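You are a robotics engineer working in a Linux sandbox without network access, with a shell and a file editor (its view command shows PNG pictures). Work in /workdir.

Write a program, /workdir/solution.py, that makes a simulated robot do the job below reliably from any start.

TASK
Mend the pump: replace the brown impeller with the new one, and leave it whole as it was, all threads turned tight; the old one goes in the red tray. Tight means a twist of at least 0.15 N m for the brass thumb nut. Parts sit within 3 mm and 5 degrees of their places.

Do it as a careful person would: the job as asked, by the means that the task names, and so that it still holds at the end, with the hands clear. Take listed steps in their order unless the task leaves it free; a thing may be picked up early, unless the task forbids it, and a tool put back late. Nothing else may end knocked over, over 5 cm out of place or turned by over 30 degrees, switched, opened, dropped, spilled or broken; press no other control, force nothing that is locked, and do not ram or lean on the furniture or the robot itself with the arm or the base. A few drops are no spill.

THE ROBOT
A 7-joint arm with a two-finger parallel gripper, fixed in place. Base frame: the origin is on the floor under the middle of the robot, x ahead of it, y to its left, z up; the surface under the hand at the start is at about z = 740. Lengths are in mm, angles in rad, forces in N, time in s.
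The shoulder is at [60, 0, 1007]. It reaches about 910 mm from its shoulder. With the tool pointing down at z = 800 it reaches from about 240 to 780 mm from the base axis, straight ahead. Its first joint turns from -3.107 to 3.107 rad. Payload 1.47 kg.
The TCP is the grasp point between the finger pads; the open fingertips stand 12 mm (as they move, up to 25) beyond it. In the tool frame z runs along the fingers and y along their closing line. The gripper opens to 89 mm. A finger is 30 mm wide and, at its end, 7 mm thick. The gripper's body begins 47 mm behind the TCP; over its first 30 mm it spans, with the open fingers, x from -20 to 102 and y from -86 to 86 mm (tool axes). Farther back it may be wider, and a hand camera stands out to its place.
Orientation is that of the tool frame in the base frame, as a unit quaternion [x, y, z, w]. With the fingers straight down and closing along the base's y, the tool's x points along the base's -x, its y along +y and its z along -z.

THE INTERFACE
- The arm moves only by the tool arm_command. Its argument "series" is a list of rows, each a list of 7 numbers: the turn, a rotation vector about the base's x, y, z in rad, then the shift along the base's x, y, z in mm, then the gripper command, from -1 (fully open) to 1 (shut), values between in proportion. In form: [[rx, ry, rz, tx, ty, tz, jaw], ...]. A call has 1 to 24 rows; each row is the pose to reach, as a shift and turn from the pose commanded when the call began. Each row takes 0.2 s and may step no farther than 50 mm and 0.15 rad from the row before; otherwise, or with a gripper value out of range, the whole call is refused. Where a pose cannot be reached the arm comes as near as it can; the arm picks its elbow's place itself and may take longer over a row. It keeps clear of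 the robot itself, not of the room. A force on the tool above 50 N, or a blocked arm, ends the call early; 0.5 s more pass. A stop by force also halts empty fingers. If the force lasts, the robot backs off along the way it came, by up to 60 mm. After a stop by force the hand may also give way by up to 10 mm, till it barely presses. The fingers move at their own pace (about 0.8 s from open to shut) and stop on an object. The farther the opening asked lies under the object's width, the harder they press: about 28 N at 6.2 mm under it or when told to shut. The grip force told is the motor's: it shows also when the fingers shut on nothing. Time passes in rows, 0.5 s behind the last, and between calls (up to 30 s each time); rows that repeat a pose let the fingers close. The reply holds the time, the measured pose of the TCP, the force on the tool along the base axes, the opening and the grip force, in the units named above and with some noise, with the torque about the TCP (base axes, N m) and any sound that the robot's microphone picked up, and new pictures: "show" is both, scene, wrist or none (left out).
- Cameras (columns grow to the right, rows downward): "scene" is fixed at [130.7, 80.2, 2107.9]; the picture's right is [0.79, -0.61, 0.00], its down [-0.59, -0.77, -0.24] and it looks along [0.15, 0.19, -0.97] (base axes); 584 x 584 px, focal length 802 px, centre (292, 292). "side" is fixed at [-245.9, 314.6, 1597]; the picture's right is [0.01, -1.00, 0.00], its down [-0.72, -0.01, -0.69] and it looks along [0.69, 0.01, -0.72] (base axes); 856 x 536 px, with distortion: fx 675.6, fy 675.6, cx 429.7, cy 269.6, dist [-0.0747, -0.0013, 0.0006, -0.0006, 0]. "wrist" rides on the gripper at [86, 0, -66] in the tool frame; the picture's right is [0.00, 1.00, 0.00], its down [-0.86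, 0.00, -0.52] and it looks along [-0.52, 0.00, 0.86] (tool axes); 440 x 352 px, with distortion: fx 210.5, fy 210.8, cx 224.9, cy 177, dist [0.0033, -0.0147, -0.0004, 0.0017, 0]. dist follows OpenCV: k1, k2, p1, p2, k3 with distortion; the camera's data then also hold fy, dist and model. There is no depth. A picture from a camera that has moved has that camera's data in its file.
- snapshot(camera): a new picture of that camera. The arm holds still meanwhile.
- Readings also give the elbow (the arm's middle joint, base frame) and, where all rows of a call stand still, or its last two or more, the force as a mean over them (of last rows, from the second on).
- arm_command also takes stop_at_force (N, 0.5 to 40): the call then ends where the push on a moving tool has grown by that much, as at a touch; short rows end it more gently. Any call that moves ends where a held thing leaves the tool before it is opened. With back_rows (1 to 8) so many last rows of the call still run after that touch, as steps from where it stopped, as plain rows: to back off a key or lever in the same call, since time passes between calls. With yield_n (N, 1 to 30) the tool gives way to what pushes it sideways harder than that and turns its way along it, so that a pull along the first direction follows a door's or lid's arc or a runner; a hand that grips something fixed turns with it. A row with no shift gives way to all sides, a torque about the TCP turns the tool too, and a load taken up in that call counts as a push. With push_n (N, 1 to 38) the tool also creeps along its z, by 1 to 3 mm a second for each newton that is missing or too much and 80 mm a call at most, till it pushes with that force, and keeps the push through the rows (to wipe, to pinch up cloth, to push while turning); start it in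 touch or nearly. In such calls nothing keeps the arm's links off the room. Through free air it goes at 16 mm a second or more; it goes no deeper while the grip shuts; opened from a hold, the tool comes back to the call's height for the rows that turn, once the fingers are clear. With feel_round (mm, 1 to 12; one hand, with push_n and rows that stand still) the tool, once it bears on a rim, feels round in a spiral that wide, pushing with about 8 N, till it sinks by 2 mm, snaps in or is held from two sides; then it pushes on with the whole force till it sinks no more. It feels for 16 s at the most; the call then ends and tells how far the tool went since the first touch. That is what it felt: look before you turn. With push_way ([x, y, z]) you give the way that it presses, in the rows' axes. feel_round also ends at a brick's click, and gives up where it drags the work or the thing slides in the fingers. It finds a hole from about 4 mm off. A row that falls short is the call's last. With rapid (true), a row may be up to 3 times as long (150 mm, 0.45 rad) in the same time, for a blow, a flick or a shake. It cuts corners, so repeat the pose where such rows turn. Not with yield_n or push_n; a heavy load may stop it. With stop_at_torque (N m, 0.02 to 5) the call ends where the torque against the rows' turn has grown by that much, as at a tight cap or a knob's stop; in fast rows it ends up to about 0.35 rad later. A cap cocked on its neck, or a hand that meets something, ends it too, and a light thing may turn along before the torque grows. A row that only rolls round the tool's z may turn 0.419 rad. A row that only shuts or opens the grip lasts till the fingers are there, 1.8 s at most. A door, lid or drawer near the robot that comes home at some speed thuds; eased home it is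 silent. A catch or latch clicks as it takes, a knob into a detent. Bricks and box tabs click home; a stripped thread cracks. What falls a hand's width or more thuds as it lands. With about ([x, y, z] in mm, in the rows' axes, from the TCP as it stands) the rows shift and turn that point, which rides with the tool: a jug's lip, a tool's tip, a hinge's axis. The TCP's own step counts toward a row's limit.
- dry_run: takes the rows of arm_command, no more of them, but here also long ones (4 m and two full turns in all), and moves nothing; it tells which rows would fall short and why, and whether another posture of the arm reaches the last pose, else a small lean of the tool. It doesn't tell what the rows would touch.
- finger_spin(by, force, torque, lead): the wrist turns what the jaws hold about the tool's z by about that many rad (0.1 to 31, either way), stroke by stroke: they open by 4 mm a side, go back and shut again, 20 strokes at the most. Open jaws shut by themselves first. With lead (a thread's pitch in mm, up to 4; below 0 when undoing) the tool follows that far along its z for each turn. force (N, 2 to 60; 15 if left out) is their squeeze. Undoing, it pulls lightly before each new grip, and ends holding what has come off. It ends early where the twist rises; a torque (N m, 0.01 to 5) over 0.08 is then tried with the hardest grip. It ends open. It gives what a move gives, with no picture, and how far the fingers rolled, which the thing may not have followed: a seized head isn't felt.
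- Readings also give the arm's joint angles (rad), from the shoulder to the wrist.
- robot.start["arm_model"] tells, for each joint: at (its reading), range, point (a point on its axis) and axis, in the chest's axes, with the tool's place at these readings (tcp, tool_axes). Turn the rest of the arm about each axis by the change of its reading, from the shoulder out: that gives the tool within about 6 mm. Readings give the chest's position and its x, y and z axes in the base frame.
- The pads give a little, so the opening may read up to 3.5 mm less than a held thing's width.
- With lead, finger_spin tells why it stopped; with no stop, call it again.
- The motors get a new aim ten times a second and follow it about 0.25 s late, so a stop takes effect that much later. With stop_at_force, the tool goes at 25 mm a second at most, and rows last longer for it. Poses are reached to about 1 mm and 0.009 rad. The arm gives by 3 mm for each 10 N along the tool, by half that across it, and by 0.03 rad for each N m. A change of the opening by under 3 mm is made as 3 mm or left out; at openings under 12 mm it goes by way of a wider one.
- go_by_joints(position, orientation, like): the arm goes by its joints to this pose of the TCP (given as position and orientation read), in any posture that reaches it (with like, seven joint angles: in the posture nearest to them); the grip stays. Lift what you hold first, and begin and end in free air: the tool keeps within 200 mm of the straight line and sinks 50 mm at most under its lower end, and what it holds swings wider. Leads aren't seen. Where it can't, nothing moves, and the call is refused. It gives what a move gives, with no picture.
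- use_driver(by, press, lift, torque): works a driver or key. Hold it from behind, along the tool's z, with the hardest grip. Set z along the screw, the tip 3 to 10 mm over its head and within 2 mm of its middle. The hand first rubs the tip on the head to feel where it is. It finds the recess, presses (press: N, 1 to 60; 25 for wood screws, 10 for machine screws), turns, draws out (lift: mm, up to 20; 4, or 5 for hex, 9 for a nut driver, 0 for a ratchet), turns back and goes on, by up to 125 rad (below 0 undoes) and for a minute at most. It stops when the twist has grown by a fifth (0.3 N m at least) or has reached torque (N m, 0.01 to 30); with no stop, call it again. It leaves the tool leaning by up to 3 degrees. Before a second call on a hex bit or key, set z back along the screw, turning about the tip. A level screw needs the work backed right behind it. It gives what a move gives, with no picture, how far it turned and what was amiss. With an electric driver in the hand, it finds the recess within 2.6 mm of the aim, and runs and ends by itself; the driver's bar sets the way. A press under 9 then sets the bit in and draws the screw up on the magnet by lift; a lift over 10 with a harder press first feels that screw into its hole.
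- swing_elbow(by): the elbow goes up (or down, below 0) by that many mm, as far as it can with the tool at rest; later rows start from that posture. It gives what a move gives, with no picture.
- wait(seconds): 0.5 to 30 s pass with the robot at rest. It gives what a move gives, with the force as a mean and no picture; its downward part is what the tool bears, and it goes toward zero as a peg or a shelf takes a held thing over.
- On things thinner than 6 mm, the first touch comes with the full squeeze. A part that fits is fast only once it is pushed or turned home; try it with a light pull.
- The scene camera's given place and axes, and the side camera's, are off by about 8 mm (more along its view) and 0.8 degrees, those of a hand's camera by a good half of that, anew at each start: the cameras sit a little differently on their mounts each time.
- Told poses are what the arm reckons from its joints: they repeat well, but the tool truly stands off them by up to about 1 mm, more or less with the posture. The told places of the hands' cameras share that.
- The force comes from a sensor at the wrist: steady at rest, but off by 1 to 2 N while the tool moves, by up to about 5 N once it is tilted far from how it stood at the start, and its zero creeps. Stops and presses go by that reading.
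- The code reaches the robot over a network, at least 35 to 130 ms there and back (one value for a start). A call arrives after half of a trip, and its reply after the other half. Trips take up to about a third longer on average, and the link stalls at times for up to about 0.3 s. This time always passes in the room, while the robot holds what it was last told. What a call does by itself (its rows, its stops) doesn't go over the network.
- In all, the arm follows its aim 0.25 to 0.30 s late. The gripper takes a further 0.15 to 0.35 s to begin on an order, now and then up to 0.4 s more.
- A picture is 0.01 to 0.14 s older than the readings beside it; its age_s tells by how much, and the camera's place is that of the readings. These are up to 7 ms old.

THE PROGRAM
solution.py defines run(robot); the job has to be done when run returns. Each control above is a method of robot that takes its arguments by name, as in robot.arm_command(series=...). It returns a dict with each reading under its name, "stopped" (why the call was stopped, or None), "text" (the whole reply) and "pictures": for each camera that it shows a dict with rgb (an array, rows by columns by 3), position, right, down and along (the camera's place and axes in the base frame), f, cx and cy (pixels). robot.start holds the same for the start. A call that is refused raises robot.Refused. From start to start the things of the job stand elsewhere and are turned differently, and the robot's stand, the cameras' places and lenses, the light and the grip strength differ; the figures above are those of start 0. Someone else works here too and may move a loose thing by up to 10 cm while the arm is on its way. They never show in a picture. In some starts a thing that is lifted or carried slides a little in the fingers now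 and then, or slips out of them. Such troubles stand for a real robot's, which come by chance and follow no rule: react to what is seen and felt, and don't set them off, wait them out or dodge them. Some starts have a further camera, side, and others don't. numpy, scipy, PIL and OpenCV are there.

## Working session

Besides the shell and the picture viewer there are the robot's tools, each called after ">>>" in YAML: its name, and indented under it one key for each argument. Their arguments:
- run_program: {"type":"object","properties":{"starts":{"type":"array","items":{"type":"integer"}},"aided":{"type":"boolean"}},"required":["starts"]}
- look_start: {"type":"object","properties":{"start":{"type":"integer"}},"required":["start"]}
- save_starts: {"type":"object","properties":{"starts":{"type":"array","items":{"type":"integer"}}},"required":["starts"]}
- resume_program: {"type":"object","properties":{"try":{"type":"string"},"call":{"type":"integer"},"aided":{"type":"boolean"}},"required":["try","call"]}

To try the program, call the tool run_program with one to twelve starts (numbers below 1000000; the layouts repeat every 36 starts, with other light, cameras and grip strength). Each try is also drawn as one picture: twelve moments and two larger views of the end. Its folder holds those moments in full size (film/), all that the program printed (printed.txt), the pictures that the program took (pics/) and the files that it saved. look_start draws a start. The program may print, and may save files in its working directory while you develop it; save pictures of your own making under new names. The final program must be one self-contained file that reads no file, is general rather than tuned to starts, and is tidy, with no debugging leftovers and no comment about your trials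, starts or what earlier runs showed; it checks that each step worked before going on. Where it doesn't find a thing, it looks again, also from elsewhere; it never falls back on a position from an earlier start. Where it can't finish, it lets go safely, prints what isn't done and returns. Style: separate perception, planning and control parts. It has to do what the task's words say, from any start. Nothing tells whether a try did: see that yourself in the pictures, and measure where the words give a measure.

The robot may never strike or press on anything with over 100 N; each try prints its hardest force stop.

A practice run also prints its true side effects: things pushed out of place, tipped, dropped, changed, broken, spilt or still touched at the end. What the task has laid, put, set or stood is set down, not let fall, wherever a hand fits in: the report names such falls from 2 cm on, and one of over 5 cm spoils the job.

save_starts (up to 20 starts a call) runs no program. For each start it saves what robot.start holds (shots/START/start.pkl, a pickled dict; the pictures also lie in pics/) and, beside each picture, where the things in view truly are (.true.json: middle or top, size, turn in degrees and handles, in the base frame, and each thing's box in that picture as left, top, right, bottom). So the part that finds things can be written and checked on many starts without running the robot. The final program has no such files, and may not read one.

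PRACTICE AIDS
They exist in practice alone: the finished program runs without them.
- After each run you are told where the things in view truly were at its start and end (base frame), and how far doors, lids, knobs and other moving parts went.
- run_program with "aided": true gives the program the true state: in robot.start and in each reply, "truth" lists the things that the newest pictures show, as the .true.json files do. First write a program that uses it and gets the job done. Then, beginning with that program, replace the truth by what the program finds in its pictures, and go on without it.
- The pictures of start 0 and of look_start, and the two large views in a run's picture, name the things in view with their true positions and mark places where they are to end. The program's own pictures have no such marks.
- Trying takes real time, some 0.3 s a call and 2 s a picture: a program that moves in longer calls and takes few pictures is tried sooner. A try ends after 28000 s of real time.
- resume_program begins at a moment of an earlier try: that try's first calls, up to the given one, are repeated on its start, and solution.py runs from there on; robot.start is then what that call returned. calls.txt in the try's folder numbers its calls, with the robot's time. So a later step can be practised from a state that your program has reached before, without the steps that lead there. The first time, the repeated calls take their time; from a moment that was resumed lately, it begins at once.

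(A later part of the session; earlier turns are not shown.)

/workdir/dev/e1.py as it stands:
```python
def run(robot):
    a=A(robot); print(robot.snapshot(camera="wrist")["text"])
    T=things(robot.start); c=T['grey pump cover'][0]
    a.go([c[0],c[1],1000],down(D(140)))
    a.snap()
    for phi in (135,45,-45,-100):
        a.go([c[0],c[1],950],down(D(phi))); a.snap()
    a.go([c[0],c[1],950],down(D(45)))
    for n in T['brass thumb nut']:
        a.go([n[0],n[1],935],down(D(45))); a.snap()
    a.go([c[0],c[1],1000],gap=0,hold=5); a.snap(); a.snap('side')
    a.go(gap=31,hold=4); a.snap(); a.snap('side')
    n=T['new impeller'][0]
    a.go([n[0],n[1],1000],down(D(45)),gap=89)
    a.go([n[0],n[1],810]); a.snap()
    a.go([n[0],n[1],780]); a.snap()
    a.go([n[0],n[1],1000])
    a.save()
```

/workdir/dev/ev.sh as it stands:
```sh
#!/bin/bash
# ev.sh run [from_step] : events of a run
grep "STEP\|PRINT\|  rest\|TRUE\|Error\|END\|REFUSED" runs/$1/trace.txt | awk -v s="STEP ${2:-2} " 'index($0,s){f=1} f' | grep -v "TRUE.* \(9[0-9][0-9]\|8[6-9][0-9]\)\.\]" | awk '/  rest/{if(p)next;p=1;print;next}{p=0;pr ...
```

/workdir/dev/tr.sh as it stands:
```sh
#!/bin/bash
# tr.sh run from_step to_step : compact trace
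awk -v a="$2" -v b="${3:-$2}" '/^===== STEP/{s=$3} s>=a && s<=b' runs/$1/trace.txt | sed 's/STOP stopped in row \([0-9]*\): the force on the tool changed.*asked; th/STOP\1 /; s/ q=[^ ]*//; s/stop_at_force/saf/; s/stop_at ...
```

```bash
cd /workdir; ls runs/*/log.pkl | wc -l; for r in 1 9 12 15; do echo; echo "#### $r"; dev/ev.sh 026_start$r | sed 's/yaw=[^ ]* //g; s/ c=[^ ]* sh=[^ ]*//g; s/ e=[^ ]*//g; s/brass thumb //g; s/black //g; s/new imp[a-z]*/imp/g; s/PRINT [A-Za-z][0-9]: the arm fell short of a pose./SHORT/g; s/REFUSED[^|]*/REF/g; s/TRUE //g; s/rest \(t[0-9]*\) \[[^]]*\]/\1/g' | cut -c1-420; done
```

```text
53

#### 1

STEP 2 i0  36  | imp [468. 285. 755.] -15.0 0 | t0 tilt=0.1 S=0.7 E=30
STEP 3 I0  81  | imp [487. 344. 755.] 46.0 0 | t0 tilt=0.2 S=0.6 E=24
STEP 4 s0  94  | strainer [528. 217. 756.] -25.0 0 | t0 tilt=0.8 S=0.8 E=41
STEP 5 S0  136  | strainer [562. 292. 756.] -22.0 0 | t0 tilt=0.4 S=0.8 E=40
STEP 6 n0  147  | nut [444. 201. 747.] -159.0 0 | t0 tilt=0.1 S=1.0 E=42
STEP 7 N0  199  | nut [415. 249. 752.] -134.0 90 | t90 tilt=1.4 S=0.6 E=20 | nut [483. 169. 747.] 36.0 0 | t0 tilt=0.0 S=0.9 E=41
STEP 8 i1  259  |PRINT drop 4
STEP 9 I1  274  | imp [149. 664. 761.] 81.0 0 | t0 tilt=0.2 S=0.8 E=59 |SHORT | t0 tilt=0.1 S=0.8 E=59 |SHORT | t0 tilt=0.2 S=0.8 E=57 |SHORT | t0 tilt=0.0 S=0.8 E=62 |SHORT | t0 tilt=0.3 S=0.8 E=56 |SHORT | t0 tilt=0.2 S=0.8 E=59 |SHORT | t0 tilt=0.1 S=0.8 E=58 |SHORT | t0 tilt=0.2 S=0.8 E=59 |SHORT | t0 tilt=0.2 S=0.8 E=64 |SHORT | t0 tilt=0.3 S=0.8 E=64 |SHORT |PRINT Not done: I1; s1; S1; n1; N1; i2; I2; s2; S2; n
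STEP 99 draw the hand clear  460  |END 464 real 1051s 193 MB

#### 9

STEP 2 i0  36  | imp [543. 229. 755.] -145.0 0 | t0 tilt=0.2 S=0.6 E=27
STEP 3 I0  79  | imp [545. 315. 755.] -64.0 0 | t0 tilt=0.1 S=0.6 E=25
STEP 4 s0  92  | strainer [541. 162. 756.] -100.0 0 | t0 tilt=0.8 S=0.8 E=40
STEP 5 S0  136  | strainer [518. 176. 756.] -131.0 180 | t180 tilt=0.5 S=0.9 E=92 | strainer [556. 155. 766.] -112.0 90 | t90 tilt=3.4 S=0.6 E=22 | strainer [490. 227. 756.] 92.0 0 | t0 tilt=1.6 S=0.8 E=42
STEP 6 n0  204  | nut [647. 278. 747.] -145.0 0 | t0 tilt=0.3 S=1.0 E=42 |SHORT | t0 tilt=0.3 S=0.9 E=41 |SHORT | t0 tilt=0.3 S=1.0 E=42 | nut [652. 264. 747.] -15.0 0 | t0 tilt=0.4 S=1.0 E=42
STEP 7 N0  357  | nut [630. 302. 747.] -70.0 0 | t0 tilt=0.6 S=1.0 E=42
STEP 8 i1  368  |PRINT drop 4
STEP 9 I1  383  | imp [218. 662. 761.] -46.0 0 | t0 tilt=0.1 S=0.8 E=58 |SHORT | t0 tilt=0.3 S=0.8 E=53 |SHORT | t0 tilt=0.1 S=0.8 E=63 |SHORT | t0 tilt=0.3 S=0.8 E=54 |SHORT | t0 tilt=0.1 S=0.8 E=54
STEP 10 s1  468  |PRINT drop 1
STEP 11 S1  483  | strainer [221. 505. 762.] 92.0 0 | t0 tilt=1.2 S=0.6 E=13 | strainer [506. 206. 756.] -168.0 0 | t0 tilt=0.8 S=0.8 E=44
STEP 12 n1  520  |PRINT drop 1
STEP 13 N1  535  | nut [233. 514. 753.] -63.0 0 | t0 tilt=1.4 S=0.7 E=12 | nut [614. 314. 747.] 18.0 0 | t0 tilt=0.6 S=1.0 E=42
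STEP 14 i2  571  |PRINT drop 0
STEP 15 I2  586  | imp [323. 391. 761.] -19.0 131 | t131 tilt=0.7 S=0.7 E=42 | imp [658. 273. 755.] -45.0 0 | t0 tilt=0.3 S=0.6 E=22
STEP 16 s2  624  |PRINT drop 3
STEP 17 S2  639  | strainer [444. 465. 766.] -169.0 0 | t0 tilt=0.8 S=0.8 E=39
STEP 18 n2  648  |PRINT drop 3
STEP 19 N2  663  | nut [515. 455. 759.] 37.0 133 | strainer [450. 466. 766.] -169.0 0 | t52 tilt=1.9 S=0.5 E=-6 |SHORT | t52 tilt=3.5 S=0.5 E=-0 |SHORT | t52 tilt=3.2 S=0.5 E=-2 |PRINT N2: the part slipped out of the fingers. | t180 tilt=0.1 S=0.8 E=39 | nut [557. 204. 752.] -105.0 90 |PRINT N2: the thumb nut is not to be seen. | t90 tilt=1.0 S=0.6 E=11 | nut [564. 192. 747.] -179.0 0 | t0 tilt=0.4 S=0.9 E=41
STEP 99 draw the hand clear  864  |END 867 real 1825s 232 MB

#### 12

STEP 2 i0  36  | imp [534. 273. 755.] -177.0 0 | t0 tilt=0.1 S=0.7 E=44
STEP 3 I0  81  | imp [537. 358. 755.] 142.0 0 | t0 tilt=0.1 S=0.7 E=44
STEP 4 s0  94  | strainer [586. 205. 756.] -108.0 0 | t0 tilt=0.6 S=0.8 E=43
STEP 5 S0  136  | strainer [667. 179. 756.] -105.0 0 | t0 tilt=1.0 S=0.8 E=42
STEP 6 n0  147  | nut [518. 208. 747.] 29.0 0 | nut [470. 234. 747.] 31.0 0 | t0 tilt=0.8 S=0.0 E=-48 |PRINT n0: the thumb nut is not where it was. | t0 tilt=0.6 S=0.9 E=37 | nut [546. 204. 747.] -78.0 0 | t0 tilt=0.4 S=0.9 E=38
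STEP 7 N0  256  | nut [574. 150. 752.] -157.0 90 | t90 tilt=0.4 S=0.7 E=22 | nut [502. 249. 747.] 95.0 0 | t0 tilt=0.4 S=0.9 E=35
STEP 8 i1  299  |PRINT drop 4 |SHORT |PRINT drop 3
STEP 9 I1  322  | imp [517. 516. 765.] 136.0 0 | t0 tilt=0.4 S=0.8 E=46
STEP 10 s1  331  |PRINT drop 0
STEP 11 S1  346  | strainer [449. 424. 762.] -162.0 180 | t180 tilt=0.6 S=0.8 E=78 | strainer [639. 286. 766.] 21.0 90 | t90 tilt=2.2 S=0.8 E=59 |SHORT | t90 tilt=2.3 S=0.8 E=64 |SHORT | t90 tilt=0.4 S=0.8 E=63 |SHORT | t90 tilt=1.3 S=0.8 E=63 |SHORT | t90 tilt=2.0 S=0.8 E=66 |SHORT | t90 tilt=2.6 S=0.8 E=68 |SHORT | t90 tilt=1.7 S=0.8 E=64 |SHORT | t90 tilt=2.7 S=0.8 E=59 |SHORT | t90 tilt=2.2 S=0.8 E=64 |SHORT | t9
STEP 99 draw the hand clear  574  |END 578 real 1236s 193 MB

#### 15

STEP 2 i0  36  | imp [655. 221. 755.] 137.0 0 | t0 tilt=0.4 S=0.7 E=39
STEP 3 I0  79  | imp [604. 336. 755.] -19.0 131 |PRINT I0: the imp is not to be seen. | t131 tilt=2.8 S=0.7 E=34
STEP 4 s0  151  | strainer [544. 228. 756.] -128.0 0 | t0 tilt=0.6 S=0.8 E=45
STEP 5 S0  194  | strainer [564. 165. 756.] -81.0 180 | t180 tilt=0.4 S=0.9 E=100 | strainer [712. 184. 766.] 11.0 90 | t90 tilt=3.8 S=0.7 E=43 |SHORT | t90 tilt=3.7 S=0.7 E=43 |SHORT | t90 tilt=3.7 S=0.7 E=47 |SHORT | t90 tilt=4.3 S=0.7 E=47 |SHORT | t90 tilt=4.1 S=0.7 E=43 |SHORT | t90 tilt=3.1 S=0.7 E=40 |SHORT | t90 tilt=0.6 S=0.7 E=37 |SHORT | t90 tilt=3.6 S=0.7 E=47 |SHORT | t90 tilt=3.8 S=0.7 E=42 |SHORT | t90
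STEP 99 draw the hand clear  403  |END 407 real 742s 195 MB
```

```bash
cd /workdir; for r in 1 9 12 15 5; do echo "## $r"; grep -B1 "fell short" runs/026_start$r/trace.txt | grep -v "^--\|PRINT" | sed 's/ F=.*g=[^ ]*//; s/out of reach, approached as far as the arm can://' | awk '{k=$2; if(c[k]++<2)print}' | cut -c1-270; done
```

```text
## 1
289 stand_up.travel.move t=797.3 n=18 p=[145.1,656.6,936.2] r=42.9 tl=10.3 q=1.39,0.06,0.68    row 1 (row 1: the arm is stretched; short by 1.0 mm and 0.105 rad)
308 stand_up.travel.move t=831.5 n=18 p=[146.2,656.6,935.3] r=43.0 tl=10.3 q=1.40,0.00,0.67    row 1 (row 1: the arm is stretched; short by 1.0 mm and 0.105 rad)
## 9
246 travel.move t=719.0 n=10 p=[640.0,281.8,934.8] r=51.3 tl=13.2 q=0.51,-0.07,-0.43    row 1 (row 1: the arm is stretched; short by 2.0 mm and 0.052 rad)
296 travel.move t=820.9 n=10 p=[640.0,281.7,935.0] r=57.4 tl=14.2 q=0.52,-0.08,-0.54    row 2 (row 2: the arm is stretched; short by 2.0 mm and 0.105 rad)
398 stand_up.travel.move t=1036.5 n=21 p=[214.0,657.0,935.2] r=28.2 tl=8.3 q=1.27,0.11,0.84    row 1 (row 1: the arm is stretched; short by 3.0 mm and 0.07 rad)
417 stand_up.travel.move t=1069.3 n=21 p=[214.7,658.5,935.2] r=28.0 tl=8.2 q=1.29,0.06,0.83    row 1 (row 1: the arm is stretched; short by 1.0 mm and 0.105 rad)
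## 12
314 travel.move t=862.3 n=6 p=[247.0,672.1,947.1] r=44.5 tl=0.1 q=1.26,0.19,0.56 {'stop_at_force': 12}   row 1 (row 1: the arm is stretched; short by 5.0 mm and 0.0 rad)
412 stand_up.travel.move t=1070.5 n=11 p=[631.8,286.8,934.6] r=44.9 tl=13.9 q=0.41,0.46,-0.22    row 1 (row 1: the arm is stretched; short by 3.0 mm and 0.052 rad)
430 stand_up.travel.move t=1103.0 n=11 p=[631.8,285.7,934.0] r=44.9 tl=14.2 q=0.50,-0.01,-0.30    row 1 (row 1: the arm is stretched; short by 3.0 mm and 0.052 rad)
## 15
241 stand_up.travel.move t=550.8 n=16 p=[704.8,182.7,935.2] r=4.2 tl=6.7 q=0.28,-0.08,0.18    row 1 (row 1: the arm is stretched; short by 2.0 mm and 0.087 rad)
259 stand_up.travel.move t=582.0 n=16 p=[708.1,183.3,936.2] r=1.9 tl=5.8 q=0.28,-0.07,0.22    row 1 (row 1: the arm is stretched; short by 1.0 mm and 0.087 rad)
## 5
469 overhead.travel.move t=1010.5 n=19 p=[654.4,92.4,949.8] r=-26.7 tl=25.6 q=0.04,0.07,0.60    row 1 (row 1: the arm is stretched; short by 2.0 mm and 0.052 rad) | stops so far: 1
```

```bash
cd /workdir; for r in 5 19; do echo; echo "#### $r"; dev/ev.sh 026_start$r | sed 's/yaw=[^ ]* //g; s/ c=[^ ]* sh=[^ ]*//g; s/ e=[^ ]*//g; s/brass thumb //g; s/black //g; s/new imp[a-z]*/imp/g; s/PRINT [A-Za-z][0-9]: the arm fell short of a pose./SHORT/g; s/REFUSED[^|]*/REF/g; s/TRUE //g; s/rest \(t[0-9]*\) \[[^]]*\]/\1/g; s/PRINT [A-Za-z][0-9]: the//g; s/part slipped out of the fingers/SLIP/g' | cut -c1-900; done; W=130 dev/tr.sh 026_start19 15 | grep "spot\|locate\|TRUE\|PRINT\|rest" | head -24;  W=130 dev/tr.sh 026_start5 11 | grep "spot\|locate\|TRUE\|PRINT\|rest" | head -16
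```

```text
#### 5

STEP 2 i0  36  | SLIP. | imp [571. 201. 755.] 135.0 0 | t0 tilt=0.6 S=0.6 E=24 | imp [586. 190. 755.] 151.0 0 | t0 tilt=0.3 S=0.7 E=31
STEP 3 I0  110  | imp [632. 270. 755.] 136.0 0 | t0 tilt=0.3 S=0.6 E=14
STEP 4 s0  123  | SLIP. | strainer [ 91. 631. 766.] -177.0 90 | t90 tilt=3.9 S=0.7 E=51 | SLIP. | strainer [218. 568. 762.] -118.0 180 | t180 tilt=0.8 S=0.7 E=55 | hand met something on its way. | strainer [536. 139. 766.] -169.0 90 | t90 tilt=3.5 S=0.7 E=48 | strainer [559. 157. 756.] 147.0 0 | t0 tilt=1.8 S=0.8 E=38 | strainer [563. 130. 756.] -157.0 0 | t0 tilt=1.5 S=0.8 E=39 | SLIP. | strainer [559. 110. 756.] -158.0 0 | t0 tilt=2.5 S=0.8 E=35 | SLIP. | strainer [511. 183. 756.] 166.0 180 | t180 tilt=0.3 S=0.9 E=94 | strainer [556. 150. 766.] -168.0 90 | t90 tilt=3.6 S=0.7 E=42 | strainer [555. 157. 756.] 116.0 0 | t0 tilt=1.2 S=0.8 E=40 | strainer [559. 142. 756.] 173.0 0 | t0 tilt=1.9 S=0.8 E=37
STEP 5 S0  420  | strainer [565. 88. 756.] -176.0 180 | t0 tilt=0.2 S=0.0 E=-73 | strainer is not where it was. | t180 tilt=0.2 S=0.9 E=97 |SHORT | strainer is not to be seen. | SLIP. | strainer [571. 1. 756.] -124.0 180 | t180 tilt=0.2 S=0.8 E=88 | strainer [615. 54. 766.] -123.0 90 | t90 tilt=4.0 S=0.7 E=40 | strainer [623. 58. 766.] 57.0 90 | t90 tilt=4.0 S=0.7 E=36 | SLIP. | strainer [720. -2. 756.] -54.0 0 | t0 tilt=0.9 S=0.8 E=44
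STEP 6 n0  627  | nut [547. 127. 747.] -172.0 0 | t0 tilt=0.4 S=0.9 E=40
STEP 7 N0  679  | nut [540. 167. 747.] -169.0 0 | t0 tilt=0.4 S=0.9 E=41
STEP 8 i1  690  |PRINT drop 0
STEP 9 I1  705  | imp [389. 353. 761.] 170.0 0 | t0 tilt=0.1 S=0.8 E=55
STEP 10 s1  717  |PRINT drop 2
STEP 11 S1  733  | strainer [262. 408. 771.] -35.0 22 | strainer is not to be seen. | strainer is not to be seen. | strainer is not to be seen. | strainer is not to be seen. | strainer is not to be seen. | strainer is not to be seen. | strainer is not to be seen. | t90 tilt=1.0 S=0.2 E=-42 | strainer is not where it was. | strainer is not to be seen. | strainer is not to be seen. |PRINT Not done: S1; n1; N1; i2; I2; s2; S2; n2; N2
STEP 99 draw the hand clear  1055  |END 1058 real 2197s 312 MB

#### 19

STEP 2 i0  36  | imp [577. 219. 755.] -86.0 0 | t0 tilt=0.2 S=0.7 E=33
STEP 3 I0  81  | imp [645. 270. 755.] 176.0 0 | t0 tilt=0.4 S=0.7 E=38
STEP 4 s0  94  | strainer [625. 106. 756.] -142.0 0 | t0 tilt=0.4 S=0.8 E=42
STEP 5 S0  137  | t180 tilt=0.1 S=0.9 E=101 | strainer [640. 100. 766.] -142.0 90 | t90 tilt=4.2 S=0.8 E=51 | strainer [652. 84. 756.] -106.0 0 | t0 tilt=0.5 S=0.8 E=42
STEP 6 n0  204  | nut [ 97. 646. 747.] 91.0 0 | t0 tilt=0.5 S=0.9 E=40
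STEP 7 N0  256  | nut [150. 637. 752.] 67.0 90 | t90 tilt=0.1 S=0.6 E=18 | nut [105. 638. 747.] 136.0 0 | t0 tilt=0.7 S=0.9 E=34
STEP 8 i1  300  |PRINT drop 0
STEP 9 I1  315  | imp [337. 370. 761.] 51.0 133 | t131 tilt=5.2 S=0.7 E=33 | imp [597. 244. 755.] 62.0 131 | t131 tilt=2.5 S=0.7 E=33 | imp [551. 213. 755.] -91.0 0 | t0 tilt=0.1 S=0.7 E=35
STEP 10 s1  402  |PRINT drop 3
STEP 11 S1  417  | strainer [521. 391. 766.] -105.0 0 | t0 tilt=0.7 S=0.8 E=46
STEP 12 n1  428  |PRINT drop 0
STEP 13 N1  443  | nut [387. 410. 769.] 138.0 0 | t0 tilt=1.0 S=0.6 E=5 | nut [675. 139. 747.] -69.0 0 | t0 tilt=0.0 S=0.9 E=33
STEP 14 i2  481  |PRINT drop 0
STEP 15 I2  496  | imp [424. 391. 761.] 69.0 131 | t131 tilt=3.5 S=0.7 E=35 | imp [551. 189. 755.] -155.0 131 | imp is not to be seen. | imp is not to be seen. | imp is not to be seen. | imp is not to be seen. |REF| t180 tilt=1.3 S=0.4 E=-18 | imp is not where it was. | imp is not to be seen. | imp is not to be seen. | imp is not to be seen. | imp is not to be seen. | imp is not to be seen. |PRINT Not done: I2; s2; S2; n2; N2
STEP 99 draw the hand clear  852  |END 854 real 2125s 307 MB
 TRUE new impeller [424. 391. 761.] 69.0 131
 spot new impeller t131 [424.1 389.45 742.97] yaw=111.0 tilt=0.0 e=0.77 c=1.00 sh=1.03 S=0.77 d=28.0
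 spot new impeller t131 [424.08 389.45 743.61] yaw=110.6 tilt=0.0 e=0.74 c=1.00 sh=1.00 S=0.74 d=0.0
 rest t131 [424.46 389.21 743.28] yaw=109.6 tilt=3.5 e=0.83 c=0.89 sh=0.97 S=0.78 E=35
 rest t180 [423.42 388.55 742.75] yaw=110.7 tilt=3.0 e=0.43 c=0.77 sh=1.03 S=0.37 E=-23
 TRUE new impeller [560. 205. 929.] -157.0 131
 spot thumb nut t0 [674.16 139.19 740.22] yaw=105.9 tilt=0.0 e=0.97 c=1.00 sh=0.84 S=0.97 d=1.0
 TRUE new impeller [551. 189. 755.] -155.0 131
 spot thumb nut t0 [674.99 138.33 740.22] yaw=105.9 tilt=0.0 e=0.92 c=1.00 sh=0.84 S=0.92 d=0.2
 spot new impeller t180 [411.95 101.76 745.05] yaw=62.7 tilt=0.0 e=0.67 c=0.98 sh=1.13 S=0.66 d=184.6
 spot new impeller t131 [284.16 230.93 742.55] yaw=-16.8 tilt=0.0 e=0.56 c=0.99 sh=1.18 S=0.56 d=181.7
 spot new impeller t131 [491.72 18.69 742.68] yaw=36.8 tilt=0.0 e=0.58 c=1.00 sh=1.03 S=0.58 d=115.2
 spot new impeller t131 [289.98 217.97 741.09] yaw=-18.6 tilt=0.0 e=0.65 c=0.98 sh=1.18 S=0.64 d=168.5
 spot new impeller t131 [186.55 325.25 744.02] yaw=73.0 tilt=0.0 e=0.64 c=1.00 sh=0.94 S=0.64 d=149.0
 spot new impeller t131 [171.67 333.02 742.12] yaw=71.7 tilt=0.0 e=0.59 c=0.98 sh=1.00 S=0.59 d=16.8
 locate t0 [-75.26 590.32 743.27] yaw=-86.1 tilt=0.0 e=0.49 c=1.00 sh=0.90 S=0.49
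 locate t0 [ 31.61 482.12 743.09] yaw=-72.6 tilt=0.0 e=0.47 c=0.98 sh=0.92 S=0.46
 locate t0 [532.16 -11.49 742.31] yaw=-51.3 tilt=0.0 e=0.45 c=0.98 sh=0.89 S=0.45
 locate t131 [-91.49 612.6 743.7 ] yaw=-43.6 tilt=0.0 e=0.62 c=1.00 sh=0.96 S=0.62
 locate t131 [-56.2 590.86 743.96] yaw=-7.6 tilt=0.0 e=0.56 c=1.00 sh=0.96 S=0.56
 locate t131 [444.92 65.48 742.38] yaw=69.6 tilt=0.0 e=0.52 c=0.99 sh=0.89 S=0.51
 locate t180 [554.84 199.2 735.75] yaw=-45.3 tilt=0.0 e=0.56 c=1.00 sh=1.07 S=0.56
 locate t180 [ 19.67 484.34 744.45] yaw=-45.3 tilt=0.0 e=0.51 c=0.99 sh=1.09 S=0.50
 locate t180 [ 10.47 511.17 743.86] yaw=-45.3 tilt=0.0 e=0.45 c=1.00 sh=1.04 S=0.45
 TRUE black strainer [262. 408. 771.] -35.0 22
 spot new impeller t0 [389.27 352.2 745.77] yaw=-70.3 tilt=0.0 e=0.85 c=1.00 sh=0.95 S=0.85 d=0.6
 spot strainer t90 [174.36 291.56 742.65] yaw=-42.4 tilt=0.0 e=0.61 c=1.00 sh=0.96 S=0.61 d=163.6
 spot strainer None 
 spot strainer None 
 spot strainer t90 [196.77 265.73 741.04] yaw=-134.9 tilt=0.0 e=0.46 c=0.94 sh=0.95 S=0.44 d=34.2
 locate t0 [259. 400.33 740.02] yaw=-45.2 tilt=0.0 e=0.61 c=1.00 sh=0.69 S=0.46
 spot new impeller t0 [389.7 352.06 745.77] yaw=-70.1 tilt=0.0 e=0.84 c=1.00 sh=0.65 S=0.84 d=1.0
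 spot strainer t90 [175.65 288.85 742.5 ] yaw=-43.7 tilt=0.0 e=0.66 c=1.00 sh=0.96 S=0.66 d=139.2
 spot strainer None 
 spot strainer None 
PRINT While trying to S1: the strainer is not to be seen.
 spot strainer None 
 spot strainer t90 [173.05 288.07 741.98] yaw=-135.1 tilt=0.0 e=0.58 c=0.65 sh=0.96 S=0.46 d=2.7
 spot strainer None 
 locate t0 [259.96 402.5 739.7 ] yaw=-45.2 tilt=0.0 e=0.53 c=1.00 sh=0.47 S=0.53
```

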